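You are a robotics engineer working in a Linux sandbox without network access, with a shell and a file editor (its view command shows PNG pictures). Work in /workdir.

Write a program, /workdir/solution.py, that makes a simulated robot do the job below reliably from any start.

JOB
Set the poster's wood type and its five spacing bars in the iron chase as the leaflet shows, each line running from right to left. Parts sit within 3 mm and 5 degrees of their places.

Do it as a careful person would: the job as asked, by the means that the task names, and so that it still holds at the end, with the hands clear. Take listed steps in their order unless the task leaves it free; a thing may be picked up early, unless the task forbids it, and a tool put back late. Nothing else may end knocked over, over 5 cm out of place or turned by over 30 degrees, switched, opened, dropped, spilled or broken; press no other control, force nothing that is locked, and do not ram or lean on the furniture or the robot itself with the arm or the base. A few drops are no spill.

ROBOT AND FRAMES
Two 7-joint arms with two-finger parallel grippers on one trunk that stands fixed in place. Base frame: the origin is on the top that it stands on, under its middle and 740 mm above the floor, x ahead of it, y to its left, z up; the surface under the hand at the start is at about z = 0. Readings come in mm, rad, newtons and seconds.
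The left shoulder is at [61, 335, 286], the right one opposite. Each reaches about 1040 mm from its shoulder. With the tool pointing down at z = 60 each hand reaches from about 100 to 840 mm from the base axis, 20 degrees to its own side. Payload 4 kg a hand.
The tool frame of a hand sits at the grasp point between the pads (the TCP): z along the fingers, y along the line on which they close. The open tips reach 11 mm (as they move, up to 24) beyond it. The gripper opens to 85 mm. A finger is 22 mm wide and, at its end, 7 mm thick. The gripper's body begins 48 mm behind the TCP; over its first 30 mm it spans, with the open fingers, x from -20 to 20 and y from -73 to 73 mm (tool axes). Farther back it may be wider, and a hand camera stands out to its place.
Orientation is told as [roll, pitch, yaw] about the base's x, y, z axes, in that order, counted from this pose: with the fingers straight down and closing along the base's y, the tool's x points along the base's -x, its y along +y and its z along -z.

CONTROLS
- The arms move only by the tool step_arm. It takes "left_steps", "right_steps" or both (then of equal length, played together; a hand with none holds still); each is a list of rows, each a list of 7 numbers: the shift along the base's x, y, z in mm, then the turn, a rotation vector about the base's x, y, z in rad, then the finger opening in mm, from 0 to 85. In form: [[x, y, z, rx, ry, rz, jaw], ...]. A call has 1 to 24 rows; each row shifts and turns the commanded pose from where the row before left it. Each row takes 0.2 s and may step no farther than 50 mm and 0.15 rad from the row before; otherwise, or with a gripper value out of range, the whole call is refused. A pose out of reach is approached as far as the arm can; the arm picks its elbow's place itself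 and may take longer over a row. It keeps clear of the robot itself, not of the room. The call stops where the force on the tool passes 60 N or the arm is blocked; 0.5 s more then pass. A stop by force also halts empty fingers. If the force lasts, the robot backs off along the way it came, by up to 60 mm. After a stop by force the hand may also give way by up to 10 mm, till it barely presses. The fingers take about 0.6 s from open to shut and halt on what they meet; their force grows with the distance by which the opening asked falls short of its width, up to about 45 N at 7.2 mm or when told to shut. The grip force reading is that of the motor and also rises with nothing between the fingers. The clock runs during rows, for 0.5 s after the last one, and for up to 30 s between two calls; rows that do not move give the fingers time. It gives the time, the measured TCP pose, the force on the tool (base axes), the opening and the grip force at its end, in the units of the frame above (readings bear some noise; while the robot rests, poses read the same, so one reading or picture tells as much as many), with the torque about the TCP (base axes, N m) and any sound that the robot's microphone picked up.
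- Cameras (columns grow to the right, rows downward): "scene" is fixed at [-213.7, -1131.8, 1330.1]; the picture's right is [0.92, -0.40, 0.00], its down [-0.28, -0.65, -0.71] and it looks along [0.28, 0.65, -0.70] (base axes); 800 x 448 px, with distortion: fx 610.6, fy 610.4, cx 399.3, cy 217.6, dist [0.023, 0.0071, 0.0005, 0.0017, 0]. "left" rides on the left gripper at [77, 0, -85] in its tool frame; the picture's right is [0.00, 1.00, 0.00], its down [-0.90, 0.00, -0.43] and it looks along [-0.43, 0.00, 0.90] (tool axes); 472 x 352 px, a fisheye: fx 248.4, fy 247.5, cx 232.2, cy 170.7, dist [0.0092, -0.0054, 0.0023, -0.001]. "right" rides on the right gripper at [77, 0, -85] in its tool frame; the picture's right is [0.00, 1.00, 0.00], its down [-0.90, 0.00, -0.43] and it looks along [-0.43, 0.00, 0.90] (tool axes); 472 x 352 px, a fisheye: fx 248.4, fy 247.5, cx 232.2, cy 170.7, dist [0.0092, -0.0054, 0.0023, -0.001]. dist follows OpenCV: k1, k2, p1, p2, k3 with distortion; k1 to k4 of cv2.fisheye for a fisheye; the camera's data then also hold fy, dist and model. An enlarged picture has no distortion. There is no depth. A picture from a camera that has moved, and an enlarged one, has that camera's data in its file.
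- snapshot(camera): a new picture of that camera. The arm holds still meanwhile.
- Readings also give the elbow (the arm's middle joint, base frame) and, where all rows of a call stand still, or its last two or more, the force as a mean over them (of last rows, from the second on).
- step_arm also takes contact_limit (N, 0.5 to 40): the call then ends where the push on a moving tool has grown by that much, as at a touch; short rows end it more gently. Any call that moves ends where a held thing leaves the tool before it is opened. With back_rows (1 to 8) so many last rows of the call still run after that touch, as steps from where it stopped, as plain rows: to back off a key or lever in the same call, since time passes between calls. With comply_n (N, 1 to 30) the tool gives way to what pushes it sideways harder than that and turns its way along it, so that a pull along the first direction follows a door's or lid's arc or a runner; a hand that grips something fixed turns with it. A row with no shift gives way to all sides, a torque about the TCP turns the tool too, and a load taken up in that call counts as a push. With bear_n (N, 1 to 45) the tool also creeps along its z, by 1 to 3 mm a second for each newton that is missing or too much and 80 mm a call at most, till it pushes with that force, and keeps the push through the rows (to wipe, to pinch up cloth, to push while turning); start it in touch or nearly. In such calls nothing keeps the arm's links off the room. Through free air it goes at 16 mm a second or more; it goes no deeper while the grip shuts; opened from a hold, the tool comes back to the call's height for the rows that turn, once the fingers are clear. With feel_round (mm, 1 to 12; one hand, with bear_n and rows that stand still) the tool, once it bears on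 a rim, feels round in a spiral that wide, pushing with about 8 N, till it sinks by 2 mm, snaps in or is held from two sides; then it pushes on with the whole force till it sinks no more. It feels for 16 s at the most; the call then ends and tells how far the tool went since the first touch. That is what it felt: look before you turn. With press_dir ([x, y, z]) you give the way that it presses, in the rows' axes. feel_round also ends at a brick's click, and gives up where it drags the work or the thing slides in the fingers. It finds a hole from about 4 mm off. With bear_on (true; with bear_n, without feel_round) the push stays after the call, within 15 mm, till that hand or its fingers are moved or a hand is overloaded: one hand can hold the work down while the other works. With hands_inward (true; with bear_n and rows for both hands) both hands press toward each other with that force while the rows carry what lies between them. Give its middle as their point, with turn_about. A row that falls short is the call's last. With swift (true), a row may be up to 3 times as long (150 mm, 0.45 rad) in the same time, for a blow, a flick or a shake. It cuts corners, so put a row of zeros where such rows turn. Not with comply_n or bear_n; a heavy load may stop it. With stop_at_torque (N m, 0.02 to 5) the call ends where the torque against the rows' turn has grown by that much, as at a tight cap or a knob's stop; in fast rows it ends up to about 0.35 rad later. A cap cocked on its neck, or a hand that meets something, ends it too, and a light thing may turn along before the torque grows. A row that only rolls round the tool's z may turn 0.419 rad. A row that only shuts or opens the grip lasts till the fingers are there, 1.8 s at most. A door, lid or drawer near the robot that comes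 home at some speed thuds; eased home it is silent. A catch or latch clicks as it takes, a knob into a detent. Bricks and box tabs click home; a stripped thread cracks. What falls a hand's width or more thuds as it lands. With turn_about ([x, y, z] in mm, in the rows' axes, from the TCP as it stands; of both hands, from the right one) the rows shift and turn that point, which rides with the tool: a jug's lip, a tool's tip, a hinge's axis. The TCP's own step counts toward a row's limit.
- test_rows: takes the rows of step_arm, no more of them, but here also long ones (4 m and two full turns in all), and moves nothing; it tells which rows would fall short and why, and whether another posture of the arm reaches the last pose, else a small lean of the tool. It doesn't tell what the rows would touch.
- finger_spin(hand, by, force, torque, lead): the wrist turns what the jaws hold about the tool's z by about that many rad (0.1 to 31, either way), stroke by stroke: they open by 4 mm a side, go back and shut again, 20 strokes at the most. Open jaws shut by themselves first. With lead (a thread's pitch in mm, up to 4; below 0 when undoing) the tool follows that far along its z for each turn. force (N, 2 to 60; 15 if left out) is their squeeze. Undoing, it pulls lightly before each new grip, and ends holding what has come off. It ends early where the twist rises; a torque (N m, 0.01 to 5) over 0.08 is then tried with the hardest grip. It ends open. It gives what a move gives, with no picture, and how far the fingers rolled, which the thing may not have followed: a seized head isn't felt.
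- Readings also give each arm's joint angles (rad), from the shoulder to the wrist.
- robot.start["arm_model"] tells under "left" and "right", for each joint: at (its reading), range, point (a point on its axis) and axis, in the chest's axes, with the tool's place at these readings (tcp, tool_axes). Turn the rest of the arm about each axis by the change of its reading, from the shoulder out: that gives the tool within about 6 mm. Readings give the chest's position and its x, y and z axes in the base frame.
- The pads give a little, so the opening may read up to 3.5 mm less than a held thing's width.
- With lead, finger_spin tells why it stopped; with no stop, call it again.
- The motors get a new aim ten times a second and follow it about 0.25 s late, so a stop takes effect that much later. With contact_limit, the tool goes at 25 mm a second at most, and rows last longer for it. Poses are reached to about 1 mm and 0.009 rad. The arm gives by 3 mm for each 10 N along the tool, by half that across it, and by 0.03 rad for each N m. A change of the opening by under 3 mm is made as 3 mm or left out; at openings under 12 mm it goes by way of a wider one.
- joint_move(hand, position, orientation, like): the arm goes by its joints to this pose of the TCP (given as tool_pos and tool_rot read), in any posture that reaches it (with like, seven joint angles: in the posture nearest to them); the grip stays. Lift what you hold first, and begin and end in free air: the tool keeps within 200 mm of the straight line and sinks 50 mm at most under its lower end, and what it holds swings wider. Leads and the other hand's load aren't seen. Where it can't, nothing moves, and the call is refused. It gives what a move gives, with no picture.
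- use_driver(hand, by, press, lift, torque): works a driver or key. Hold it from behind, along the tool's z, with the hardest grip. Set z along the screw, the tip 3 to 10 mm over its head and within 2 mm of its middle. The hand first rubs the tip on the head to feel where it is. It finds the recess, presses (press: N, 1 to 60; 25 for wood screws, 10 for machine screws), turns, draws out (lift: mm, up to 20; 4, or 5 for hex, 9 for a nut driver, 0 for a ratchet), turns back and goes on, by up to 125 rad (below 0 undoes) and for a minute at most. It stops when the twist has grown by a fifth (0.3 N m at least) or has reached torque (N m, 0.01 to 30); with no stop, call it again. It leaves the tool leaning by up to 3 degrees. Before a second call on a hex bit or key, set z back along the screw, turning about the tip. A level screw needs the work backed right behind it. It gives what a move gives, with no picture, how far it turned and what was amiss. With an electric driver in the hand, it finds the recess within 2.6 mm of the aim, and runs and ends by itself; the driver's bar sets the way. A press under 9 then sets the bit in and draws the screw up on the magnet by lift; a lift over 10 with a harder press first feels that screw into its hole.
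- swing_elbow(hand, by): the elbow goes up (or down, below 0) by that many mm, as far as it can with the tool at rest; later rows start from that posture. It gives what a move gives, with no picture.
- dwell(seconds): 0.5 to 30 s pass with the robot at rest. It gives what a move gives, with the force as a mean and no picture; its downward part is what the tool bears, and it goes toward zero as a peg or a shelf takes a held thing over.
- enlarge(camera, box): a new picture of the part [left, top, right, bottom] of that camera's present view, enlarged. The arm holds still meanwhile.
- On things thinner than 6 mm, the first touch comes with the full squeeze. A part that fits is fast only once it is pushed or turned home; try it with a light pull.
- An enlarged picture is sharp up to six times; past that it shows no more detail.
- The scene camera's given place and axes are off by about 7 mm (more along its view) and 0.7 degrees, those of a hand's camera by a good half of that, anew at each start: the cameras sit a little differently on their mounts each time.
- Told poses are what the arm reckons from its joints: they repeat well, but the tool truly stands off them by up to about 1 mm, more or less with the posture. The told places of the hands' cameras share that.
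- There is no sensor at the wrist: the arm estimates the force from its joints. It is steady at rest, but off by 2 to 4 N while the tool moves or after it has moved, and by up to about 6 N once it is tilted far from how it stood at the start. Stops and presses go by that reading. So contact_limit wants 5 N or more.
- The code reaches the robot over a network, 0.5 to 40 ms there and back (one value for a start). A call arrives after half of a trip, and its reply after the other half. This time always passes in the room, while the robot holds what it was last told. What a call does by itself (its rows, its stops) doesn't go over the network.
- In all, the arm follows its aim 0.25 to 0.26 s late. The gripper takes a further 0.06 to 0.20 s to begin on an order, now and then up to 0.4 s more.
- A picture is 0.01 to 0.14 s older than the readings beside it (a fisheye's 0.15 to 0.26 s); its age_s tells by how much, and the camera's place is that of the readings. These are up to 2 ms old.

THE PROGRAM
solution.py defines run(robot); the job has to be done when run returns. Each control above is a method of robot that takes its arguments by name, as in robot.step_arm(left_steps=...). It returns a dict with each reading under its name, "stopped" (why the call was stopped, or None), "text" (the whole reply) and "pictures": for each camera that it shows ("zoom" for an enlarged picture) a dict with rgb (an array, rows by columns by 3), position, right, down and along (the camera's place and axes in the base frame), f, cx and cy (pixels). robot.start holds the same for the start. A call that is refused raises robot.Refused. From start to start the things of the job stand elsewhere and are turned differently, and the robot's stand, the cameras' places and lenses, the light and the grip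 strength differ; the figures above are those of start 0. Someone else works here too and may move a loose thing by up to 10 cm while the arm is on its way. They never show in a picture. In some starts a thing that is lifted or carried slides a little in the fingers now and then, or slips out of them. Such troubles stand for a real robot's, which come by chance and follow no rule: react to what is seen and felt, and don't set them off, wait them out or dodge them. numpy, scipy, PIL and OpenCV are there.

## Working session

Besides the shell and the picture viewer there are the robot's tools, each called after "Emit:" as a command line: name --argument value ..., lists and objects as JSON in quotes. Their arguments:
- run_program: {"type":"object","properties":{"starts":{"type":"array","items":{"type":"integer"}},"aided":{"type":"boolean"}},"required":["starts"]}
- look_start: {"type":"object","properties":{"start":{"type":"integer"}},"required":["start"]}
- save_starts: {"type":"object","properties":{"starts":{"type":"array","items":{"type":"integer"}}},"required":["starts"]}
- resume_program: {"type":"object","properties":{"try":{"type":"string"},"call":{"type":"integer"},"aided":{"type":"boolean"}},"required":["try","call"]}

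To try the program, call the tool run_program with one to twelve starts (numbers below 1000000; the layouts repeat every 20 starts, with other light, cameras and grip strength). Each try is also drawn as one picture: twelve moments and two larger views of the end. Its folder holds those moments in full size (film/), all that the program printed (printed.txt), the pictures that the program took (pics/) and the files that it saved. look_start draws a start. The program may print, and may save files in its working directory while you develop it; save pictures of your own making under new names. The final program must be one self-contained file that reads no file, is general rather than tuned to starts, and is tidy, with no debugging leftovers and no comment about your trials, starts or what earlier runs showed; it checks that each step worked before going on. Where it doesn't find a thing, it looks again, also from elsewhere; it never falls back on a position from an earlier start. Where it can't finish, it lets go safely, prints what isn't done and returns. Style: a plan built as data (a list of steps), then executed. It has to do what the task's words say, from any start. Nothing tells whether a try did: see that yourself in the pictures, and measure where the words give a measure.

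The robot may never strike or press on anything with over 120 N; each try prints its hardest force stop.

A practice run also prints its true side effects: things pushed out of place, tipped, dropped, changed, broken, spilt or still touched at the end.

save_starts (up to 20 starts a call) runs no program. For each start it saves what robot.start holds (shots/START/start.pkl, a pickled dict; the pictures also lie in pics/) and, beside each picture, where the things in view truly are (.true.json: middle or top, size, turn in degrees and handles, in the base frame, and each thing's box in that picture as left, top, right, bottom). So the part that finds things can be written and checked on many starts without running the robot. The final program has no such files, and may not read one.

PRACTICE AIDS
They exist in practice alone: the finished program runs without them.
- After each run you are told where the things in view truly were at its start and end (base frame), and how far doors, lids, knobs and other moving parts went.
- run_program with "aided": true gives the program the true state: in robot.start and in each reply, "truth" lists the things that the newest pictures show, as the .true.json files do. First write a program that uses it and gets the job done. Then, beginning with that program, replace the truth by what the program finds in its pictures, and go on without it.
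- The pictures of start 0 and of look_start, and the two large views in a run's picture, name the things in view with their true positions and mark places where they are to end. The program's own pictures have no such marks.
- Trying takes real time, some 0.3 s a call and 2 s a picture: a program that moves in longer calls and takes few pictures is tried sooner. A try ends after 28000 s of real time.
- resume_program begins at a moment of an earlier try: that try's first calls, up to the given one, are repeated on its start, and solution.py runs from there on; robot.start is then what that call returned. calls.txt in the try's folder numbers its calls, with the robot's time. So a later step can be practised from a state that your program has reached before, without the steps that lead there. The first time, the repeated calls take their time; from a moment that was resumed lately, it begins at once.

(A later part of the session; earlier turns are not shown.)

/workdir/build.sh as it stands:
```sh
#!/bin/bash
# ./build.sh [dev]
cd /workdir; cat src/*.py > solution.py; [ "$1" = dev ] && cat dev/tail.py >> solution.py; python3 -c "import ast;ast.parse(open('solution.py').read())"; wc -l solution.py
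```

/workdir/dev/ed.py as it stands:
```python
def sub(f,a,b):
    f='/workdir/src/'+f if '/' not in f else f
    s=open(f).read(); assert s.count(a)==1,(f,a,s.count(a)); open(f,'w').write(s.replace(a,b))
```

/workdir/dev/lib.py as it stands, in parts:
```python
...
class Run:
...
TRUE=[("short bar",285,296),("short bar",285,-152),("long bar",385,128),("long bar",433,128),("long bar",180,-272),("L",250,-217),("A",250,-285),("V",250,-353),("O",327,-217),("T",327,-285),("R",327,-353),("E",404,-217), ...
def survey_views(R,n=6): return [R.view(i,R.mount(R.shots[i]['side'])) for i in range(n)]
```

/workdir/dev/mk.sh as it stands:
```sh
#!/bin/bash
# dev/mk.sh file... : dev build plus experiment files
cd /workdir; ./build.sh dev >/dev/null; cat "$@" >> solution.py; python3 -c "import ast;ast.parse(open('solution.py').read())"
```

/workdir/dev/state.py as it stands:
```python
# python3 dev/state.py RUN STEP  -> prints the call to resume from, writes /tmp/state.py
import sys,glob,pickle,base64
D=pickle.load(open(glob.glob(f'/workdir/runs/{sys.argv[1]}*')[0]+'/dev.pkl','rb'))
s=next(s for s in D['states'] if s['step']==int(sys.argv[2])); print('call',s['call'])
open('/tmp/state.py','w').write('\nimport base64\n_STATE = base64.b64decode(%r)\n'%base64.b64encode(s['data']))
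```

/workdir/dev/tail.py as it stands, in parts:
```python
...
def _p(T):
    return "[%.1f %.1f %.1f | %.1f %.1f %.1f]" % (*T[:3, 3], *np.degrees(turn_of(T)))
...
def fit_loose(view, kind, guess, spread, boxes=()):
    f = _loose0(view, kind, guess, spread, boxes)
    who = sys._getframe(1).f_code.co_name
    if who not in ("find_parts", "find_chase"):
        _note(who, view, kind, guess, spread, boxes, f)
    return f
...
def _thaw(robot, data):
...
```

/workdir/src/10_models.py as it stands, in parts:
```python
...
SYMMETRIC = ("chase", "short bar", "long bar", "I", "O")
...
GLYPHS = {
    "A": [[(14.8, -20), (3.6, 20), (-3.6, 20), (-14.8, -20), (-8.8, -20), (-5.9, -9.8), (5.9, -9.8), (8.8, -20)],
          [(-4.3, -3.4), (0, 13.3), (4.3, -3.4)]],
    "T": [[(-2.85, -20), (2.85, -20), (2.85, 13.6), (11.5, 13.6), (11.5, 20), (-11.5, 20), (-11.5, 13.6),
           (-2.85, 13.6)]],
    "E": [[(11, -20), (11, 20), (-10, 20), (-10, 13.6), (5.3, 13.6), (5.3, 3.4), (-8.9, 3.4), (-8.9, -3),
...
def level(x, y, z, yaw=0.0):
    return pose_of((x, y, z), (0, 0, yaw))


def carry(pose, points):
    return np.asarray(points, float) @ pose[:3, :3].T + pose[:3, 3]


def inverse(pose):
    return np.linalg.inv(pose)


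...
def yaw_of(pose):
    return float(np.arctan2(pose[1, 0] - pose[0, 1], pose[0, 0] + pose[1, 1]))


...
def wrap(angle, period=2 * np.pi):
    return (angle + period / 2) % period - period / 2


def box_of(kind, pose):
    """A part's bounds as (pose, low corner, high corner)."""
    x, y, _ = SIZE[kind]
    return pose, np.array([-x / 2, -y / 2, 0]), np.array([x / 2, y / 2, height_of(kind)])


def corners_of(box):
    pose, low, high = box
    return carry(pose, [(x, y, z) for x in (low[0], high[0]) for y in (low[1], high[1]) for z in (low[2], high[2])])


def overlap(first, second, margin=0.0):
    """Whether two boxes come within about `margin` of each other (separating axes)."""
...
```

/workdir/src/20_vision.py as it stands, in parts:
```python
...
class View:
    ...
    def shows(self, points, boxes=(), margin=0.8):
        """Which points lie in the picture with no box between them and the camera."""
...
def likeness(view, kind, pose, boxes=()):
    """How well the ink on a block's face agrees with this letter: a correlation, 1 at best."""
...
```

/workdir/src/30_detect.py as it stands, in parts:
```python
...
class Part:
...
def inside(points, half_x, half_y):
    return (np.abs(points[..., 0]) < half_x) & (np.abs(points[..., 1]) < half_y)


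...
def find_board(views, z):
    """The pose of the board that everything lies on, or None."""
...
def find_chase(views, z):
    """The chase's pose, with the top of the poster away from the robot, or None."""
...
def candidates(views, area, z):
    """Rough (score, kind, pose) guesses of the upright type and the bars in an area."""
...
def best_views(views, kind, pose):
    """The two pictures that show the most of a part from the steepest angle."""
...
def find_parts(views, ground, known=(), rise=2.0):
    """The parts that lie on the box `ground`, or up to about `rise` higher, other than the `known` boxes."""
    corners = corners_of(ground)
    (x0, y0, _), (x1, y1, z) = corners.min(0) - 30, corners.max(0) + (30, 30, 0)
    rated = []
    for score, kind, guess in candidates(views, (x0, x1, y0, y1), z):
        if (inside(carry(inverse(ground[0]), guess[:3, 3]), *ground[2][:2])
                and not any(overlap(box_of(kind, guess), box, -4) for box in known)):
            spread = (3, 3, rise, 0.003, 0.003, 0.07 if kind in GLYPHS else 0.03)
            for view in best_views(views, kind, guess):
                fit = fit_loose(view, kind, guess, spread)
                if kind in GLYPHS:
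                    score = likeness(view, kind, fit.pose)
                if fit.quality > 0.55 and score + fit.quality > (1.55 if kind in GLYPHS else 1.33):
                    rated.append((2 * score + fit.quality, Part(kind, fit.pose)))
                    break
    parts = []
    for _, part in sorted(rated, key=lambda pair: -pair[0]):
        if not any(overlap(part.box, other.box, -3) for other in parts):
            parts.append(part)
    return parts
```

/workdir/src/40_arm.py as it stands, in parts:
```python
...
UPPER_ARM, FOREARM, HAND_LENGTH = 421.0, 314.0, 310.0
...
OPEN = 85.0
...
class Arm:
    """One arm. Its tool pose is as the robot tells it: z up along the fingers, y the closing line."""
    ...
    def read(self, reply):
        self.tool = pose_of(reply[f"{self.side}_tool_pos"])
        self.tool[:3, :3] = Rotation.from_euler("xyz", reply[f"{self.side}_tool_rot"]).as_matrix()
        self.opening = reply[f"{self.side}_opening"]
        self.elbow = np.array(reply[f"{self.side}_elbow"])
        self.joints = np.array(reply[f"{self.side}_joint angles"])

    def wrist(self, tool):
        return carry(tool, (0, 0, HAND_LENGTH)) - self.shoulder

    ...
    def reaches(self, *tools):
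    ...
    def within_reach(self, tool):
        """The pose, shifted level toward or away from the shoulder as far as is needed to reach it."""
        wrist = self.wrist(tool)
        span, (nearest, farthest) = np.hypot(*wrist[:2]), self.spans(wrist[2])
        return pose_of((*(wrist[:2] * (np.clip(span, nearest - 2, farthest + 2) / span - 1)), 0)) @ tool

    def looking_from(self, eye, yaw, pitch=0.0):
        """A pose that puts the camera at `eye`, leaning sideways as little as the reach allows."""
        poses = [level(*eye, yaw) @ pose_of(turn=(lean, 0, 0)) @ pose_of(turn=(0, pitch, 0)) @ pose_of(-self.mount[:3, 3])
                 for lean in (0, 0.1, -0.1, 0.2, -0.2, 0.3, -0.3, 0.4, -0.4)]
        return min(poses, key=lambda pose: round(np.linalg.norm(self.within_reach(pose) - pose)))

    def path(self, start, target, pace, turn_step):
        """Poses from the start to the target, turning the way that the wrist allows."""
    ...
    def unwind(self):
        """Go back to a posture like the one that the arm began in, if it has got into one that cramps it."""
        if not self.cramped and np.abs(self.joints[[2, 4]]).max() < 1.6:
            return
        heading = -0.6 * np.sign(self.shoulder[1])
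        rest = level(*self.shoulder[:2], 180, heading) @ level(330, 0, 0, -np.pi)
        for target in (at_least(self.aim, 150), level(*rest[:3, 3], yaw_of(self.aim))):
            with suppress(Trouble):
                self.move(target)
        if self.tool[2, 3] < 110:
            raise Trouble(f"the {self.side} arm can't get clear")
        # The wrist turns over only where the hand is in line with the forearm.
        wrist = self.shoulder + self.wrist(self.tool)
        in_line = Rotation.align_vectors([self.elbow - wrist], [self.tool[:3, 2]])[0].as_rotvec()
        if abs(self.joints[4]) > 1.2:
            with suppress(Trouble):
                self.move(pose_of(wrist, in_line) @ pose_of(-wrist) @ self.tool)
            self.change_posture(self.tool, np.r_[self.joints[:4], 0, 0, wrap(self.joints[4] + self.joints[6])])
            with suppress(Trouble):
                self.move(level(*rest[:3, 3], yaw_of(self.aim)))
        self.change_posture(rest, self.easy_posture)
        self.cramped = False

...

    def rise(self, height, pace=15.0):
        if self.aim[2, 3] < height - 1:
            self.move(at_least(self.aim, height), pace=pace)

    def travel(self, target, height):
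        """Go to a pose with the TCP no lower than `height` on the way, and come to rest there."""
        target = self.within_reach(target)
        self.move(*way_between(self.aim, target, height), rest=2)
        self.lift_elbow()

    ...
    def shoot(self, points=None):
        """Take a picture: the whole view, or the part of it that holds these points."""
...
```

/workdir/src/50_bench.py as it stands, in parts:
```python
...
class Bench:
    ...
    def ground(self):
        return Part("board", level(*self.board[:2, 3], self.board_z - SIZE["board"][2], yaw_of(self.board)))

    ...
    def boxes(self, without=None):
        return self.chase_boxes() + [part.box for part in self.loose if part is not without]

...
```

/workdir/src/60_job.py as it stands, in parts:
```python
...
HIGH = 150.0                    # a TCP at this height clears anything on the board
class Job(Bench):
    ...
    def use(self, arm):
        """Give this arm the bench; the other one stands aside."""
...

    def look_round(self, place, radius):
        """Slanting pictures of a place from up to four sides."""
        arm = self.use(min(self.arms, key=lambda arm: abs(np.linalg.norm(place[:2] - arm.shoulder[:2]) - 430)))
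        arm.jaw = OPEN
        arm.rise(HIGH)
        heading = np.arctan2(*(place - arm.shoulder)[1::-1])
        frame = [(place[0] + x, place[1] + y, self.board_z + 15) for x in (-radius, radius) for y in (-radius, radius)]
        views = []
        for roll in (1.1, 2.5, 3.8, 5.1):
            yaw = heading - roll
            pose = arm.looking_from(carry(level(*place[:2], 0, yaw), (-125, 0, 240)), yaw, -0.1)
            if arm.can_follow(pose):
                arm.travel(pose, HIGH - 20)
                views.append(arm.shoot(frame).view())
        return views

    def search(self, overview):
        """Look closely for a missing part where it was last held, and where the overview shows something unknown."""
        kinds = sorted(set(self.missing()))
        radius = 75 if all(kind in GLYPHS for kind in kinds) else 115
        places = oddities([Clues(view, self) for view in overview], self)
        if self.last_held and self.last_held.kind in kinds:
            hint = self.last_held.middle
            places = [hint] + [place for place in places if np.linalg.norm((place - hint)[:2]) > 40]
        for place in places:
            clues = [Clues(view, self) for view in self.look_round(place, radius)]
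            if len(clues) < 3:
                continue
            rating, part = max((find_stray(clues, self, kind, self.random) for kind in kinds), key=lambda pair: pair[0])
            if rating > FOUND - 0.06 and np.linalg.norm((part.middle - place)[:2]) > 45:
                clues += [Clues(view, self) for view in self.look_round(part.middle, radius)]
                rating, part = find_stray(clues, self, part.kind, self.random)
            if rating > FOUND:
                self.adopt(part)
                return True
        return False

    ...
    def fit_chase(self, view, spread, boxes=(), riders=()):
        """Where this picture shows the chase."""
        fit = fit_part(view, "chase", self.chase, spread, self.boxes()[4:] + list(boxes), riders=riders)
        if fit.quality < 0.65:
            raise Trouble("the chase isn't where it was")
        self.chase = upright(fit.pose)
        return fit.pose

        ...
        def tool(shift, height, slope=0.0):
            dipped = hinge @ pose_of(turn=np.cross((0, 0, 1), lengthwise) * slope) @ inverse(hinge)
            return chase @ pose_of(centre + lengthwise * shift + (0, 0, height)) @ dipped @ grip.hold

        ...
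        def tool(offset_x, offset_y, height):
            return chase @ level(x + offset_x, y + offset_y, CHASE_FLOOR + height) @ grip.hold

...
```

Emit:
resume_program --try "027_start8" --call 505

```text
start 8: the program ran to its end; ended at 846 s after 6 calls; force stops 0; side effects: none; picture: runs/030_start8/film.png
truly, at the start (base frame, mm): iron type chase middle [260.0, 128.0, 23.0], turned -90.0 degrees; short spacing bar middle [285.0, 296.0, 20.0], turned -90.0 degrees; short spacing bar middle [285.0, -152.0, 20.0], turned -90.0 degrees; long spacing bar middle [385.0, 128.0, 20.0], turned -90.0 degrees; long spacing bar middle [433.0, 128.0, 20.0], turned -90.0 degrees; long spacing bar middle [180.0, -272.0, 20.0], turned -90.0 degrees; letter a block middle [250.0, -285.0, 24.0], turned -90.0 degrees; letter t block middle [327.0, 431.0, 24.0], turned -90.0 degrees; letter e block middle [327.0, 363.0, 24.0], turned -90.0 degrees; letter l block middle [250.0, -217.0, 24.0], turned -90.0 degrees; letter i block middle [404.0, -285.0, 24.0], turned -90.0 degrees; letter e block middle [250.0, 431.0, 24.0], turned -90.0 degrees; letter r block middle [250.0, 363.0, 24.0], turned -90.0 degrees; letter o block middle [327.0, -217.0, 24.0], turned -90.0 degrees; letter u block middle [404.0, 363.0, 24.0], turned -90.0 degrees; letter v block middle [250.0, -353.0, 24.0], turned -90.0 degrees
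truly, at the end (base frame, mm): iron type chase middle [260.0, 128.0, 23.0], turned -90.0 degrees; short spacing bar middle [260.0, 27.0, 25.0], turned -90.0 degrees; long spacing bar middle [322.0, 128.0, 25.0], turned -90.0 degrees; long spacing bar middle [198.0, 128.0, 25.0], turned -90.0 degrees; long spacing bar middle [180.0, -272.0, 20.0], turned -90.0 degrees; letter a block middle [291.0, 52.0, 29.0], turned -90.0 degrees; letter t block middle [291.0, 83.0, 29.0], turned -90.0 degrees; letter e block middle [291.0, 109.0, 29.0], turned -90.0 degrees; letter l block middle [291.0, 135.0, 29.0], turned -90.0 degrees; letter i block middle [291.0, 155.0, 29.0], turned -90.0 degrees; letter e block middle [250.0, 431.0, 24.0], turned -90.0 degrees; letter r block middle [250.0, 363.0, 24.0], turned -90.0 degrees; letter o block middle [327.0, -217.0, 24.0], turned -90.0 degrees; letter u block middle [404.0, 363.0, 24.0], turned -90.0 degrees; letter v block middle [250.0, -353.0, 24.0], turned -90.0 degrees; letter e block middle [291.0, 177.0, 29.0], turned -90.0 degrees
ok [1.131, 0.241, 0.674, 2.091, 2.553, -0.002, -1.524] [556.6, 72.2, 290.2]
ok [0.204, 0.253, -0.452, 2.056, 0.145, 0.864, -0.143] [333.9, 149.4, 180.4]
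[ 0.204  0.253 -0.452  2.056  0.145  0.864 -0.143] [333.9 149.4 180.4] 37.6
```

```bash
cd /workdir && cat > /tmp/s.py <<'EOF'
def _run0(robot):
    job = _thaw(robot, _STATE); arm = job.arms[0]; arm.jaw = 37
    jm = robot._r.joint_move
    def jm2(**k):
        print("from", arm.joints, arm.tool[:3, 3], np.round(k["like"], 2))
        try:
            r = jm(**k); print("ok", r["left_joint angles"], r["left_tool_pos"], r["text"][:0]); return r
        except robot.Refused as e:
            print("refused", arm.joints, str(e)[:200]); raise
    robot.joint_move = jm2
    print(arm.joints, _p(arm.tool))
    arm.unwind(); print(arm.joints, arm.tool[:3, 3], arm.opening)
EOF
dev/mk.sh /tmp/state.py /tmp/s.py
```

```text
(no output)
```

Emit:
resume_program --try "027_start8" --call 505

```text
start 8: the program ran to its end; ended at 842 s after 6 calls; force stops 0; side effects: wj type r14 is still touched; picture: runs/031_start8/film.png
truly, at the start (base frame, mm): iron type chase middle [260.0, 128.0, 23.0], turned -90.0 degrees; short spacing bar middle [285.0, 296.0, 20.0], turned -90.0 degrees; short spacing bar middle [285.0, -152.0, 20.0], turned -90.0 degrees; long spacing bar middle [385.0, 128.0, 20.0], turned -90.0 degrees; long spacing bar middle [433.0, 128.0, 20.0], turned -90.0 degrees; long spacing bar middle [180.0, -272.0, 20.0], turned -90.0 degrees; letter a block middle [250.0, -285.0, 24.0], turned -90.0 degrees; letter t block middle [327.0, 431.0, 24.0], turned -90.0 degrees; letter e block middle [327.0, 363.0, 24.0], turned -90.0 degrees; letter l block middle [250.0, -217.0, 24.0], turned -90.0 degrees; letter i block middle [404.0, -285.0, 24.0], turned -90.0 degrees; letter e block middle [250.0, 431.0, 24.0], turned -90.0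 degrees; letter r block middle [250.0, 363.0, 24.0], turned -90.0 degrees; letter o block middle [327.0, -217.0, 24.0], turned -90.0 degrees; letter u block middle [404.0, 363.0, 24.0], turned -90.0 degrees; letter v block middle [250.0, -353.0, 24.0], turned -90.0 degrees
truly, at the end (base frame, mm): iron type chase middle [260.0, 128.0, 23.0], turned -90.0 degrees; short spacing bar middle [260.0, 228.0, 25.0], turned -90.0 degrees; short spacing bar middle [260.0, 27.0, 25.0], turned -90.0 degrees; long spacing bar middle [322.0, 128.0, 25.0], turned -90.0 degrees; long spacing bar middle [198.0, 128.0, 25.0], turned -90.0 degrees; long spacing bar middle [180.0, -272.0, 20.0], turned -90.0 degrees; letter a block middle [291.0, 52.0, 29.0], turned -90.0 degrees; letter t block middle [291.0, 83.0, 29.0], turned -90.0 degrees; letter e block middle [291.0, 109.0, 29.0], turned -90.0 degrees; letter l block middle [291.0, 135.0, 29.0], turned -90.0 degrees; letter i block middle [291.0, 155.0, 29.0], turned -90.0 degrees; letter e block middle [250.0, 431.0, 24.0], turned -90.0 degrees; letter r block middle [250.0, 363.0, 24.0], turned -90.0 degrees; letter o block middle [327.0, -217.0, 24.0], turned -90.0 degrees; letter u block middle [404.0, 363.0, 24.0], turned -90.0 degrees; letter v block middle [250.0, -353.0, 24.0], turned -90.0 degrees
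[ 0.328  0.347  0.871  1.621  2.868 -1.299 -0.983] [458.0 452.5 284.8 | -0.1 -0.1 89.9]
from [ 1.096  0.239  0.614  2.084  2.59  -0.003 -1.581] [552.2  59.8 289.2] [1.1  0.24 0.61 2.08 0.   0.   1.01]
ok [1.101, 0.241, 0.621, 2.079, 2.59, -0.01, -1.581] [552.6, 59.3, 289.5] 
from [ 1.393  0.311  1.019  2.096  2.803 -0.909 -1.752] [332.3 149.5 179.9] [0.3 0.3 0.  1.5 0.  1.3 0. ]
refused [ 1.393  0.311  1.019  2.096  2.803 -0.909 -1.752] it found no way there; nothing moved
[ 1.393  0.311  1.019  2.096  2.803 -0.909 -1.752] [332.3 149.5 179.9] 45.6
```

```bash
cd /workdir && python3 - <<'EOF'
import pickle,numpy as np
s=pickle.load(open('shots/0/start.pkl','rb'))
for side in ('left','right'):
    m=s['arm_model'][side]
    P=np.array(m['point']);A=np.array(m['axis'])
    print(side,np.round(P),np.round(A,2),m['at'],sep='\n')
EOF
grep -n "def unwind" -A32 src/40_arm.py | head -5
```

```text
left
[[  60.  330. -128.]
 [  61.  335.    0.]
 [ 109.  335.  205.]
 [ 159.  323.  409.]
 [ 342.  407.  356.]
 [ 434.  452.  329.]
 [ 434.  452.  162.]]
[[ 0.    0.   -1.  ]
 [ 0.13  0.99  0.  ]
 [ 0.23 -0.03  0.97]
 [-0.41  0.9   0.12]
 [ 0.87  0.43 -0.25]
 [-0.44  0.9   0.  ]
 [-0.    0.   -1.  ]]
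[0.13387, 0.22951, 0.57386, 1.63258, -0.12741, 1.31737, -2.68135]
right
[[  60. -330. -128.]
 [  64. -334.    0.]
 [ 122. -281.  195.]
 [ 171. -219.  391.]
 [ 306.  -66.  348.]
 [ 376.   10.  327.]
 [ 376.   10.  159.]]
[[ 0.    0.    1.  ]
 [-0.73  0.68  0.  ]
 [-0.25 -0.27 -0.93]
 [-0.73  0.68 -0.  ]
 [-0.67 -0.72  0.2 ]
 [-0.73  0.68  0.  ]
 [-0.   -0.    1.  ]]
[0.81996, 0.38135, 0.00105, 1.39365, -0.00052, 1.36642, 2.32234]
197:    def unwind(self):
198-        """Go back to a posture like the one that the arm began in, if it has got into one that cramps it."""
199-        if not self.cramped and np.abs(self.joints[[2, 4]]).max() < 1.6:
200-            return
201-        heading = -0.6 * np.sign(self.shoulder[1])
```

```bash
cd /workdir && python3 - <<'EOF'
import re
f='/workdir/src/40_arm.py'
s=open(f).read()
a=s.index("        # The wrist turns over only where")
b=s.index("    def rise(self")
s=s[:a]+'''        if self.joints[5] < 0:
            self.turn_wrist_over()
        with suppress(self.robot.Refused):
            self.read(self.robot.joint_move(hand=self.side, position=rest[:3, 3].tolist(),
                                            orientation=[0, 0, yaw_of(rest)], like=self.easy_posture))
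        self.aim, self.cramped = self.tool.copy(), False

    def turn_wrist_over(self):
        """Swing the hand up through the line of the forearm, then round that line till it hangs down again."""
        def swing(axis, angle):
            count = int(abs(angle) / 0.14) + 1
            turn = axis / np.linalg.norm(axis) * angle / count
            self.send([[0, 0, 0, *turn.tolist(), self.jaw]] * count, turn_about=(HAND_LENGTH * self.tool[:3, 2]).tolist())

        def forearm():
            return self.shoulder + self.wrist(self.tool) - self.elbow

        swing(np.cross(forearm(), self.tool[:3, 2]), 0.5 - self.joints[5])
        swing(forearm(), -self.joints[4] * np.sign(self.shoulder[1]))

'''+s[b:]
open(f,'w').write(s)
EOF
cat > /tmp/s.py <<'EOF'
def _run0(robot):
    job = _thaw(robot, _STATE); arm = job.arms[0]; arm.jaw = 37
    jm = robot._r.joint_move
    def jm2(**k):
        print("from", arm.joints, arm.tool[:3, 3], np.round(k["like"], 2))
        try:
            r = jm(**k); print("ok", r["left_joint angles"], r["left_tool_pos"], r["text"][:0]); return r
        except robot.Refused as e:
            print("refused", arm.joints, str(e)[:200]); raise
    robot.joint_move = jm2
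    send = arm.send
    def send2(rows, **o):
        r = send(rows, **o); print(len(rows), arm.joints, arm.tool[:3, 3], r["stopped"]); return r
    arm.send = send2
    print(arm.joints, _p(arm.tool))
    arm.unwind(); print(arm.joints, arm.tool[:3, 3], arm.opening)
EOF
dev/mk.sh /tmp/state.py /tmp/s.py
```

```text
(no output)
```

Emit:
resume_program --try "027_start8" --call 505

```text
start 8: the program ran to its end; ended at 844 s after 5 calls; force stops 0; side effects: wj type r14 is still touched; picture: runs/032_start8/film.png
truly, at the start (base frame, mm): iron type chase middle [260.0, 128.0, 23.0], turned -90.0 degrees; short spacing bar middle [285.0, 296.0, 20.0], turned -90.0 degrees; short spacing bar middle [285.0, -152.0, 20.0], turned -90.0 degrees; long spacing bar middle [385.0, 128.0, 20.0], turned -90.0 degrees; long spacing bar middle [433.0, 128.0, 20.0], turned -90.0 degrees; long spacing bar middle [180.0, -272.0, 20.0], turned -90.0 degrees; letter a block middle [250.0, -285.0, 24.0], turned -90.0 degrees; letter t block middle [327.0, 431.0, 24.0], turned -90.0 degrees; letter e block middle [327.0, 363.0, 24.0], turned -90.0 degrees; letter l block middle [250.0, -217.0, 24.0], turned -90.0 degrees; letter i block middle [404.0, -285.0, 24.0], turned -90.0 degrees; letter e block middle [250.0, 431.0, 24.0], turned -90.0 degrees; letter r block middle [250.0, 363.0, 24.0], turned -90.0 degrees; letter o block middle [327.0, -217.0, 24.0], turned -90.0 degrees; letter u block middle [404.0, 363.0, 24.0], turned -90.0 degrees; letter v block middle [250.0, -353.0, 24.0], turned -90.0 degrees
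truly, at the end (base frame, mm): iron type chase middle [260.0, 128.0, 23.0], turned -90.0 degrees; short spacing bar middle [260.0, 27.0, 25.0], turned -90.0 degrees; long spacing bar middle [322.0, 128.0, 25.0], turned -90.0 degrees; long spacing bar middle [198.0, 128.0, 25.0], turned -90.0 degrees; long spacing bar middle [180.0, -272.0, 20.0], turned -90.0 degrees; letter a block middle [291.0, 52.0, 29.0], turned -90.0 degrees; letter t block middle [291.0, 83.0, 29.0], turned -90.0 degrees; letter e block middle [291.0, 109.0, 29.0], turned -90.0 degrees; letter l block middle [291.0, 135.0, 29.0], turned -90.0 degrees; letter i block middle [291.0, 155.0, 29.0], turned -90.0 degrees; letter e block middle [250.0, 431.0, 24.0], turned -90.0 degrees; letter r block middle [250.0, 363.0, 24.0], turned -90.0 degrees; letter o block middle [327.0, -217.0, 24.0], turned -90.0 degrees; letter u block middle [404.0, 363.0, 24.0], turned -90.0 degrees; letter v block middle [250.0, -353.0, 24.0], turned -90.0 degrees; letter e block middle [291.0, 177.0, 29.0], turned -90.0 degrees
[ 0.328  0.347  0.871  1.621  2.868 -1.299 -0.983] [458.0 452.5 284.8 | -0.1 -0.1 89.9]
1 [ 0.33   0.347  0.871  1.621  2.868 -1.299 -0.986] [458.7 451.7 284.8] None
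10 [ 1.145  0.244  0.679  2.087  2.944 -0.871 -1.923] [333.8 148.6 180.6] None
10 [ 0.764  0.22   0.215  2.077  2.819  0.529 -1.747] [615.1  35.9 426.3] None
21 [ 0.637  0.22   0.056  2.065  0.017  0.546 -1.761] [416.1  98.2 196. ] None
from [ 0.637  0.22   0.056  2.065  0.017  0.546 -1.761] [416.1  98.2 196. ] [0.3 0.3 0.  1.5 0.  1.3 0. ]
ok [0.194, 0.255, -0.464, 2.059, 0.152, 0.857, -0.148] [334.5, 150.2, 179.3] 
[ 0.194  0.255 -0.464  2.059  0.152  0.857 -0.148] [334.5 150.2 179.3] 46.4
```

```bash
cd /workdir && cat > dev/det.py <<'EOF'
exec(open('/workdir/dev/lib.py').read())
import time
for name in sys.argv[1:]:
    R=Run(name); views=survey_views(R); t=time.time()
    C=find_chase(views,12)
    B=find_board(views,12); P=find_parts(views,box_of('board',B),[box_of('chase',C)])
    def ok(p,k,x,y): return p.kind==k and np.hypot(p.pose[0,3]-x,p.pose[1,3]-y)<4.5 and abs(wrap(yaw_of(p.pose)+np.pi/2,np.pi if k in SYMMETRIC else 2*np.pi))<.05
    print(name,B[:3,3],'%.1f'%np.degrees(yaw_of(B)),C[:3,3],'t %.0f'%(time.time()-t),'miss',[t for t in TRUE if not any(ok(p,*t) for p in P)],'false',[(p.kind,p.pose[:3,3].round()) for p in P if not any(ok(p,*t) for t in TRUE)],flush=True)
EOF
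(python3 dev/det.py 010_start1 010_start3 010_start4 010_start5 010_start6 010_start7 010_start8 010_start9 > /tmp/d1.txt 2>&1 &) ; python3 dev/det.py 020_start0 020_start1 020_start3 020_start5 020_start6 024_start3 024_start7 027_start2 027_start8; sleep 5; cat /tmp/d1.txt
```

```text
020_start0 [305.65  27.32  -0.01] 89.9 [260.28 128.22  11.27] t 17 miss [] false []
020_start1 [305.73  27.76  -0.01] 89.9 [259.49 127.76  10.89] t 15 miss [] false []
020_start3 [305.54  27.62  -0.02] 89.7 [261.21 128.19  11.87] t 15 miss [('E', 250, 431)] false [('L', array([251., 431.,  11.]))]
020_start5 [307.21  26.75  -0.01] 89.7 [260.92 128.7   11.99] t 18 miss [] false []
020_start6 [305.17  27.9   -0.01] 89.9 [259.34 128.22  11.32] t 19 miss [('E', 250, 431)] false [('I', array([250., 425.,  11.]))]
024_start3 [304.86  27.94  -0.02] 90.0 [259.82 127.53  11.71] t 18 miss [('E', 250, 431)] false [('L', array([250., 430.,  12.]))]
024_start7 [304.81  28.41  -0.02] 89.8 [260.09 128.15  11.14] t 20 miss [] false []
027_start2 [305.49  27.63  -0.02] 90.0 [259.82 127.67  11.46] t 20 miss [('E', 250, 431)] false [('I', array([250., 424.,  12.]))]
027_start8 [305.1   27.91  -0.02] 90.1 [258.93 128.11  11.12] t 19 miss [('E', 250, 431)] false [('L', array([249., 430.,  12.]))]
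010_start1 [306.27  27.33  -0.01] 89.8 [259.57 128.01  10.93] t 16 miss [] false []
010_start3 [306.04  27.64  -0.01] 89.6 [260.55 128.31  11.89] t 13 miss [] false []
010_start4 [305.63  27.9   -0.02] 89.9 [259.98 127.67  11.64] t 14 miss [('long bar', 385, 128)] false []
010_start5 [308.95  27.28  -0.01] 89.3 [260.94 127.85  11.47] t 16 miss [] false []
010_start6 [306.88  27.57  -0.01] 89.7 [260.03 129.74  11.06] t 19 miss [] false []
010_start7 [305.58  28.1   -0.01] 89.8 [260.27 128.36  11.41] t 20 miss [('long bar', 385, 128)] false [('L', array([380., 208.,  12.]))]
010_start8 [306.33  28.03  -0.01] 89.8 [258.78 127.85  11.41] t 18 miss [] false []
010_start9 [305.81  27.88  -0.01] 89.9 [261.28 126.33  11.98] t 18 miss [] false []
```

```bash
cd /workdir && cat > /tmp/d.py <<'EOF'
exec(open('/workdir/dev/lib.py').read())
for name,px,py in (('024_start3',250,431),('027_start2',250,431),('010_start7',385,160),('010_start4',385,128)):
    R=Run(name); views=survey_views(R)
    print(name)
    for score,kind,guess in candidates(views,(125,485,-452,508),12):
        if abs(guess[0,3]-px)<10 and abs(guess[1,3]-py)<(10 if px==250 else 60):
            out=[]
            for view in best_views(views,kind,guess):
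                spread = (3, 3, 2, 0.003, 0.003, 0.07 if kind in GLYPHS else 0.03)
                fit=fit_loose(view,kind,guess,spread)
                sc=likeness(view,kind,fit.pose) if kind in GLYPHS else score
                out.append('v%d q%.2f s%.2f shown%.2f'%(views.index(view),fit.quality,sc,view.shows(corners_of(box_of(kind,guess))).mean()))
            print('  ',kind,'%.2f'%score,guess[:2,3],round(np.degrees(yaw_of(guess))),out)
EOF
python3 /tmp/d.py
```

```text
024_start3
   E 0.89 [249. 430.] -90 ['v0 q1.00 s0.89 shown1.00', 'v1 q1.00 s0.91 shown0.50']
   L 0.64 [249. 430.] -90 ['v0 q0.93 s0.62 shown1.00', 'v1 q1.00 s0.91 shown0.50']
027_start2
   T 0.64 [251. 440.] -180 ['v0 q0.55 s0.70 shown1.00', 'v1 q0.00 s0.74 shown0.50']
   T 0.63 [251. 424.] 90 ['v0 q0.73 s0.48 shown1.00', 'v1 q0.72 s0.76 shown0.75']
   E 0.88 [251. 432.] -90 ['v0 q1.00 s0.83 shown1.00', 'v1 q1.00 s0.82 shown0.50']
   L 0.65 [251. 432.] -90 ['v0 q0.92 s0.59 shown1.00', 'v1 q0.93 s0.82 shown0.50']
   I 0.68 [251. 424.] 90 ['v0 q0.88 s0.63 shown1.00', 'v1 q1.00 s0.91 shown0.75']
   U 0.61 [259. 438.] 0 ['v0 q0.29 s0.53 shown1.00', 'v1 q0.56 s0.71 shown0.50']
   U 0.61 [243. 438.] -8 ['v0 q0.48 s0.50 shown1.00', 'v1 q0.10 s0.61 shown0.50']
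   ! 0.68 [251. 424.] 90 ['v0 q0.51 s0.59 shown1.00', 'v1 q0.78 s0.71 shown0.75']
010_start7
   L 0.68 [381. 208.] -180 ['v2 q0.10 s0.74 shown1.00', 'v1 q0.76 s0.81 shown1.00']
   long bar 0.83 [387.5 125.5] 90 ['v2 q0.61 s0.83 shown1.00', 'v1 q0.62 s0.83 shown1.00']
010_start4
   long bar 0.75 [385. 133.] 90 ['v2 q0.95 s0.75 shown1.00', 'v1 q0.96 s0.75 shown0.75']
```

```bash
cd /workdir && cat > dev/detstat.py <<'EOF'
exec(open('/workdir/dev/lib.py').read())
out=[]
for name in sys.argv[2:]:
    R=Run(name); views=survey_views(R)
    C=find_chase(views,12); B=find_board(views,12); ground=box_of('board',B); known=[box_of('chase',C)]
    corners = corners_of(ground)
    (x0, y0, _), (x1, y1, z) = corners.min(0) - 30, corners.max(0) + (30, 30, 0)
    for score,kind,guess in candidates(views,(x0,x1,y0,y1),z):
        if not(inside(carry(inverse(ground[0]), guess[:3, 3]), *ground[2][:2]) and not any(overlap(box_of(kind, guess), box, -4) for box in known)): continue
        for rank,view in enumerate(best_views(views,kind,guess)):
            spread = (3, 3, 2, 0.003, 0.003, 0.07 if kind in GLYPHS else 0.03)
            fit=fit_loose(view,kind,guess,spread); p=fit.pose
            sc=likeness(view,kind,fit.pose) if kind in GLYPHS else score
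            true=any(kind==k and np.hypot(p[0,3]-x,p[1,3]-y)<4.5 and abs(wrap(yaw_of(p)+np.pi/2,np.pi if k in SYMMETRIC else 2*np.pi))<.05 for k,x,y in TRUE)
            out.append(dict(run=name,kind=kind,rank=rank,top=score,like=sc,q=fit.quality,true=true,pose=p,guess=guess,shown=view.shows(corners_of(box_of(kind,guess))).mean()))
pickle.dump(out,open(sys.argv[1],'wb'))
EOF
(python3 dev/detstat.py /tmp/s1.pkl 010_start1 010_start3 010_start4 010_start5 010_start6 010_start7 010_start8 010_start9 > /tmp/d1.txt 2>&1 &) ; python3 dev/detstat.py /tmp/s2.pkl 020_start0 020_start1 020_start3 020_start5 020_start6 024_start3 024_start7 027_start2 027_start8; sleep 5; cat /tmp/d1.txt
cat > /tmp/d.py <<'EOF'
import pickle,numpy as np
D=pickle.load(open('/tmp/s1.pkl','rb'))+pickle.load(open('/tmp/s2.pkl','rb'))
f=lambda d:'%s %s r%d top%.2f like%.2f q%.2f sh%.2f (%.0f,%.0f)'%(d['run'],d['kind'],d['rank'],d['top'],d['like'],d['q'],d['shown'],*d['pose'][:2,3])
for glyph in (1,0):
  for true in (1,0):
    for rank in (0,1):
        S=sorted([d for d in D if (len(d['kind'])==1)==glyph and d['true']==true and d['rank']==rank],key=lambda d:(d['top']+d['like']+d['q'])*(1 if true else -1))
        print('glyph',glyph,'true',true,'rank',rank,len(S))
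        for d in S[:(0 if true and rank else 6)]: print('   %.2f'%(d['top']+d['like']+d['q']),f(d))
print([f(d) for d in D if d['run']=='010_start4' and d['kind']=='long bar'])
EOF
python3 /tmp/d.py
```

```text
glyph 1 true 1 rank 0 238
   2.34 010_start9 U r0 top0.75 like0.88 q0.72 sh1.00 (405,361)
   2.44 010_start4 U r0 top0.76 like0.88 q0.80 sh1.00 (404,362)
   2.47 010_start1 U r0 top0.82 like0.90 q0.75 sh1.00 (404,363)
   2.48 010_start8 U r0 top0.76 like0.90 q0.82 sh1.00 (403,363)
   2.50 027_start2 ! r0 top0.78 like0.79 q0.93 sh1.00 (404,430)
   2.54 027_start2 A r0 top0.89 like0.84 q0.81 sh1.00 (250,-285)
glyph 1 true 1 rank 1 238
glyph 1 true 0 rank 0 2247
   2.50 027_start2 I r0 top0.81 like0.74 q0.95 sh1.00 (250,-223)
   2.48 027_start2 L r0 top0.82 like0.82 q0.84 sh1.00 (327,423)
   2.47 010_start9 L r0 top0.79 like0.82 q0.86 sh1.00 (329,421)
   2.47 020_start3 L r0 top0.76 like0.79 q0.91 sh1.00 (328,424)
   2.47 010_start6 L r0 top0.78 like0.82 q0.86 sh1.00 (326,423)
   2.47 010_start1 L r0 top0.79 like0.81 q0.86 sh1.00 (327,423)
glyph 1 true 0 rank 1 2247
   2.57 027_start2 I r1 top0.66 like0.91 q1.00 sh0.75 (250,424)
   2.56 020_start3 L r1 top0.66 like0.91 q1.00 sh0.50 (251,431)
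   2.55 027_start8 L r1 top0.64 like0.91 q1.00 sh0.50 (249,430)
   2.54 024_start3 L r1 top0.63 like0.91 q1.00 sh0.50 (250,430)
   2.53 020_start6 I r1 top0.62 like0.91 q1.00 sh0.75 (250,425)
   2.50 027_start2 L r1 top0.81 like0.86 q0.82 sh1.00 (327,-292)
glyph 0 true 1 rank 0 85
   2.07 010_start4 long bar r0 top0.76 like0.76 q0.56 sh1.00 (388,128)
   2.20 010_start5 long bar r0 top0.80 like0.80 q0.60 sh1.00 (389,128)
   2.31 010_start4 long bar r0 top0.72 like0.72 q0.86 sh1.00 (433,127)
   2.33 010_start7 long bar r0 top0.85 like0.85 q0.62 sh1.00 (389,128)
   2.34 020_start0 long bar r0 top0.74 like0.74 q0.87 sh1.00 (180,-272)
   2.35 010_start8 long bar r0 top0.87 like0.87 q0.61 sh1.00 (387,128)
glyph 0 true 1 rank 1 81
glyph 0 true 0 rank 0 27
   2.07 010_start1 long bar r0 top0.70 like0.70 q0.66 sh1.00 (309,-153)
   2.06 010_start1 long bar r0 top0.70 like0.70 q0.67 sh1.00 (263,-152)
   1.67 010_start1 long bar r0 top0.70 like0.70 q0.27 sh1.00 (168,134)
   1.66 010_start7 long bar r0 top0.72 like0.72 q0.22 sh1.00 (168,104)
   1.65 010_start4 long bar r0 top0.82 like0.82 q0.00 sh1.00 (179,-244)
   1.60 010_start3 long bar r0 top0.68 like0.68 q0.24 sh1.00 (168,104)
glyph 0 true 0 rank 1 31
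   2.67 010_start5 long bar r1 top0.86 like0.86 q0.96 sh0.50 (183,-276)
   2.67 020_start1 long bar r1 top0.85 like0.85 q0.98 sh0.50 (386,132)
   2.44 010_start5 long bar r1 top0.77 like0.77 q0.90 sh1.00 (434,123)
   2.18 010_start1 long bar r1 top0.70 like0.70 q0.78 sh1.00 (262,-152)
   2.16 010_start5 long bar r1 top0.80 like0.80 q0.56 sh1.00 (389,123)
   2.15 010_start1 long bar r1 top0.70 like0.70 q0.75 sh1.00 (307,-153)
['010_start4 long bar r0 top0.84 like0.84 q0.99 sh0.75 (180,-272)', '010_start4 long bar r1 top0.84 like0.84 q0.95 sh0.50 (180,-269)', '010_start4 long bar r0 top0.82 like0.82 q0.00 sh1.00 (179,-244)', '010_start4 long bar r1 top0.82 like0.82 q0.19 sh0.75 (179,-251)', '010_start4 long bar r0 top0.76 like0.76 q0.56 sh1.00 (388,128)', '010_start4 long bar r1 top0.76 like0.76 q0.55 sh0.75 (388,127)', '010_start4 long bar r0 top0.72 like0.72 q0.86 sh1.00 (433,127)', '010_start4 long bar r1 top0.72 like0.72 q0.85 sh0.75 (433,131)', '010_start4 long bar r0 top0.68 like0.68 q0.12 sh1.00 (167,136)', '010_start4 long bar r1 top0.68 like0.68 q0.26 sh0.75 (165,136)', '010_start4 long bar r0 top0.62 like0.62 q0.05 sh1.00 (436,104)', '010_start4 long bar r1 top0.62 like0.62 q0.23 sh0.50 (436,104)']
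```

```bash
cd /workdir && cat > /tmp/e.py <<'EOF'
import sys; sys.path.insert(0,'/workdir/dev')
from ed import sub
f='/workdir/src/30_detect.py'
sub(f,'''            for view in best_views(views, kind, guess):
                fit = fit_loose(view, kind, guess, spread)
                if kind in GLYPHS:
                    score = likeness(view, kind, fit.pose)
                if fit.quality > 0.55 and score + fit.quality > (1.55 if kind in GLYPHS else 1.33):
                    rated.append((2 * score + fit.quality, Part(kind, fit.pose)))
                    break
''','''            for rank, view in enumerate(best_views(views, kind, guess)):
                fit = fit_loose(view, kind, guess, spread)
                rating = score + fit.quality + (likeness(view, kind, fit.pose) if kind in GLYPHS else score) - 0.25 * rank
                if fit.quality > 0.55 and rating > (2.25 if kind in GLYPHS else 2.0):
                    rated.append((rating, Part(kind, fit.pose)))
                    break
''')
EOF
python3 /tmp/e.py
cat > /tmp/d.py <<'EOF'
exec(open('/workdir/dev/lib.py').read())
D=pickle.load(open('/tmp/s1.pkl','rb'))+pickle.load(open('/tmp/s2.pkl','rb'))
for run in sorted({d['run'] for d in D}):
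    S=[]
    for d in D:
        if d['run']!=run: continue
        r=d['top']+d['like']+d['q']-0.25*d['rank']
        if d['q']>0.55 and r>(2.25 if len(d['kind'])==1 else 2.0): S.append((r,d))
    S.sort(key=lambda p:-p[0]); kept=[]; margin=[]
    for r,d in S:
        o=[(r2,k) for r2,k in kept if overlap(box_of(d['kind'],d['pose']),box_of(k['kind'],k['pose']),-3)]
        if not o: kept.append((r,d))
        elif not d['true'] and d['kind']!=o[0][1]['kind']: margin.append((round(o[0][0]-r,2),d['kind'],o[0][1]['kind']))
    print(run,sum(d['true'] for r,d in kept),[(d['kind'],d['pose'][:2,3].round()) for r,d in kept if not d['true']],sorted(margin)[:2])
for name in ('020_start0','020_start1','020_start5','020_start6','024_start3','024_start7','027_start2','027_start8'):
    R=Run(name); o=[]
    for f in R.fits:
        if f['who']=='take' and f['kind'] in GLYPHS and f['q']>.6:
            v=R.view(f['shot']); v.pose=f['cam']
            l=likeness(v,f['kind'],f['pose'],f['boxes']); o.append('%s%.2f'%(f['kind'],l))
    print(name,' '.join(o))
EOF
python3 /tmp/d.py
```

```text
010_start1 19 [] [(0.36, 'L', 'T'), (0.37, 'L', 'T')]
010_start3 19 [] [(0.35, 'L', 'T'), (0.41, 'L', 'T')]
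010_start4 19 [] [(0.36, 'L', 'T'), (0.43, 'L', 'T')]
010_start5 19 [] [(0.32, 'L', 'T'), (0.42, 'L', 'T')]
010_start6 19 [] [(0.36, 'L', 'T'), (0.4, 'L', 'T')]
010_start7 19 [] [(0.34, 'L', 'T'), (0.37, 'L', 'T')]
010_start8 19 [] [(0.33, 'L', 'T'), (0.41, 'L', 'T')]
010_start9 19 [] [(0.31, 'L', 'T'), (0.42, 'L', 'E')]
020_start0 19 [] [(0.37, 'L', 'T'), (0.4, 'L', 'T')]
020_start1 19 [] [(0.35, 'L', 'T'), (0.37, 'L', 'T')]
020_start3 19 [] [(0.36, 'L', 'T'), (0.36, 'L', 'T')]
020_start5 19 [] [(0.38, 'L', 'T'), (0.41, 'L', 'T')]
020_start6 19 [] [(0.38, 'L', 'T'), (0.38, 'L', 'T')]
024_start3 19 [] [(0.35, 'L', 'T'), (0.43, 'L', 'T')]
024_start7 19 [] [(0.34, 'L', 'T'), (0.34, 'L', 'long bar')]
027_start2 19 [] [(0.23, 'I', 'L'), (0.23, 'L', 'T')]
027_start8 19 [] [(0.33, 'L', 'T'), (0.37, 'L', 'T')]
020_start0 A0.89 T0.96 E0.95 L0.93 I0.97 E0.96 R0.95 O0.96 U0.95 V0.93 V0.95 E0.95 E0.96 R0.94 R0.95 T0.96 !0.93 !0.94
020_start1 A0.93 T0.96 E0.95 L0.94 I0.94 E0.95 R0.92 O0.93 U0.95 V0.92 V0.92 E0.96 E0.94 R0.94 R0.93 T0.93 !0.93 !0.94
020_start5 A0.92 T0.96 E0.97 L0.95 I0.98 E0.96 R0.96 O0.96 U0.96 V0.93 V0.96 E0.96 E0.96 R0.96 R0.96 T0.97 !0.92 !0.94
020_start6 A0.93 T0.96 E0.96 L0.95 I0.97 E0.96 R0.95 R0.96 O0.95 U0.96 V0.94 V0.94 E0.95 E0.96 R0.95 R0.95 T0.95 !0.94 !0.95
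024_start3 A0.93 T0.97 E0.97 L0.95 I0.97 E0.96 R0.95 O0.96 U0.96 V0.93 V0.95 E0.94 E0.96 R0.95 R0.95 R0.95 T0.97 !0.93 !0.94
024_start7 A0.91 T0.96 E0.94 L0.94 I0.94 E0.94 R0.90 O0.93 U0.95 V0.93 V0.92 E0.94 E0.94 R0.94 R0.92 T0.93 !0.94 !0.93
027_start2 A0.91 T0.93 E0.93 L0.91 L0.91 L0.92 I0.90 I0.91 E0.93 R0.89 O0.90 O0.90 U0.94 V0.90 V0.88 E0.87 E0.91 R0.89 R0.86 T0.92 !0.94 !0.88
027_start8 A0.92 A0.95 T0.97 E0.96 L0.95 I0.97 E0.97 R0.95 R0.94 R0.96 O0.96 O0.95 O0.96 U0.96 V0.92 V0.96 E0.93 E0.96
```

```bash
cd /workdir && cat > /tmp/e.py <<'EOF'
import sys; sys.path.insert(0,'/workdir/dev')
from ed import sub
f='/workdir/src/60_job.py'
sub(f,'''            if fit.quality < 0.65:
                self.doubted.append(part)
''','''            if fit.quality < 0.65 or part.kind in GLYPHS and likeness(view, part.kind, fit.pose, self.boxes(part)) < 0.75:
                self.doubted.append(part)
''')
s=open(f).read()
a=s.index("    def look_round(")
b=s.index("    def search(")
s=s[:a]+'''    def look_round(self, place, radius):
        """Slanting pictures of a place from several sides."""
        frame = [(place[0] + x, place[1] + y, self.board_z + 15) for x in (-radius, radius) for y in (-radius, radius)]
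        views = []
        for arm in sorted(self.arms, key=lambda arm: abs(np.linalg.norm((place - arm.shoulder)[:2]) - 430)):
            yaws = np.arctan2(*(place - arm.shoulder)[1::-1]) - np.array([1.1, 2.5, 3.8, 5.1])
            poses = [arm.looking_from(carry(level(*place[:2], 0, yaw), (-125, 0, 240)), yaw, -0.1) for yaw in yaws]
            if len(views) < 3 and any(arm.reaches(pose) for pose in poses):
                self.use(arm).jaw = OPEN
                arm.rise(HIGH)
                for pose in filter(arm.can_follow, poses):
                    arm.travel(pose, HIGH - 20)
                    views.append(arm.shoot(frame).view())
        return views

'''+s[b:]
open(f,'w').write(s)
EOF
python3 /tmp/e.py
cat > /tmp/d.py <<'EOF'
exec(open('/workdir/dev/lib.py').read())
s=pickle.load(open('/workdir/shots/0/start.pkl','rb'))
class R: start=s
arms=[Arm(R,k) for k in ('left','right')]
for y in range(500,-460,-60):
    row=[]
    for x in range(130,500,50):
        place=np.array([x,y,12.]); t=''
        for arm in sorted(arms, key=lambda arm: abs(np.linalg.norm((place - arm.shoulder)[:2]) - 430)):
            yaws = np.arctan2(*(place - arm.shoulder)[1::-1]) - np.array([1.1, 2.5, 3.8, 5.1])
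            poses = [arm.looking_from(carry(level(*place[:2], 0, yaw), (-125, 0, 240)), yaw, -0.1) for yaw in yaws]
            t+=arm.side[0]+str(sum(arm.reaches(p) for p in poses))+str(sum(np.abs(arm.within_reach(p)-p).max()<40 for p in poses))
        row.append(t)
    print(y,row)
EOF
python3 /tmp/d.py
```

```text
500 ['l24r02', 'l24r02', 'l44r02', 'l44r00', 'l44r00', 'l44r00', 'l44r00', 'l44r00']
440 ['l02r22', 'l04r22', 'l24r12', 'l44r22', 'l34r02', 'l44r02', 'l44r02', 'l44r00']
380 ['r24l00', 'r24l02', 'l24r23', 'l44r22', 'l44r22', 'l34r22', 'l44r22', 'l44r02']
320 ['r44l00', 'r34l02', 'r44l24', 'l44r34', 'l34r24', 'l44r14', 'l44r12', 'l44r22']
260 ['r44l00', 'r44l02', 'r44l04', 'l34r44', 'l44r34', 'l44r44', 'l44r24', 'l44r24']
200 ['r44l03', 'r44l24', 'r44l44', 'r44l44', 'l44r44', 'l44r44', 'l44r44', 'l44r34']
140 ['r44l34', 'r44l44', 'r44l44', 'r44l44', 'l44r44', 'l44r44', 'l44r44', 'l44r44']
80 ['r44l44', 'r44l44', 'r44l44', 'r44l44', 'l44r44', 'l44r44', 'l44r44', 'l44r44']
20 ['r44l44', 'r44l44', 'r44l44', 'r44l44', 'r44l44', 'l44r44', 'l44r44', 'l44r44']
-40 ['l44r44', 'l44r44', 'l44r44', 'l44r44', 'l44r44', 'r44l44', 'r44l44', 'r44l44']
-100 ['l44r44', 'l44r34', 'l44r44', 'l44r44', 'r44l44', 'r44l44', 'r44l44', 'r44l44']
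-160 ['l44r04', 'l44r44', 'l44r44', 'l44r44', 'r44l44', 'r44l44', 'r44l44', 'r44l44']
-220 ['l44r02', 'l44r14', 'l44r34', 'l44r44', 'r34l44', 'r44l44', 'r44l44', 'r44l24']
-280 ['l44r00', 'l44r02', 'l24r24', 'r24l44', 'r44l44', 'r34l24', 'r44l24', 'r44l23']
-340 ['l44r00', 'l44r00', 'r24l24', 'r44l24', 'r44l14', 'r44l22', 'r44l22', 'r44l22']
-400 ['l22r00', 'r02l22', 'r24l22', 'r44l22', 'r44l22', 'r44l22', 'r44l02', 'r44l02']
```

```bash
cd /workdir && ./build.sh dev
```

```text
1977 solution.py
```

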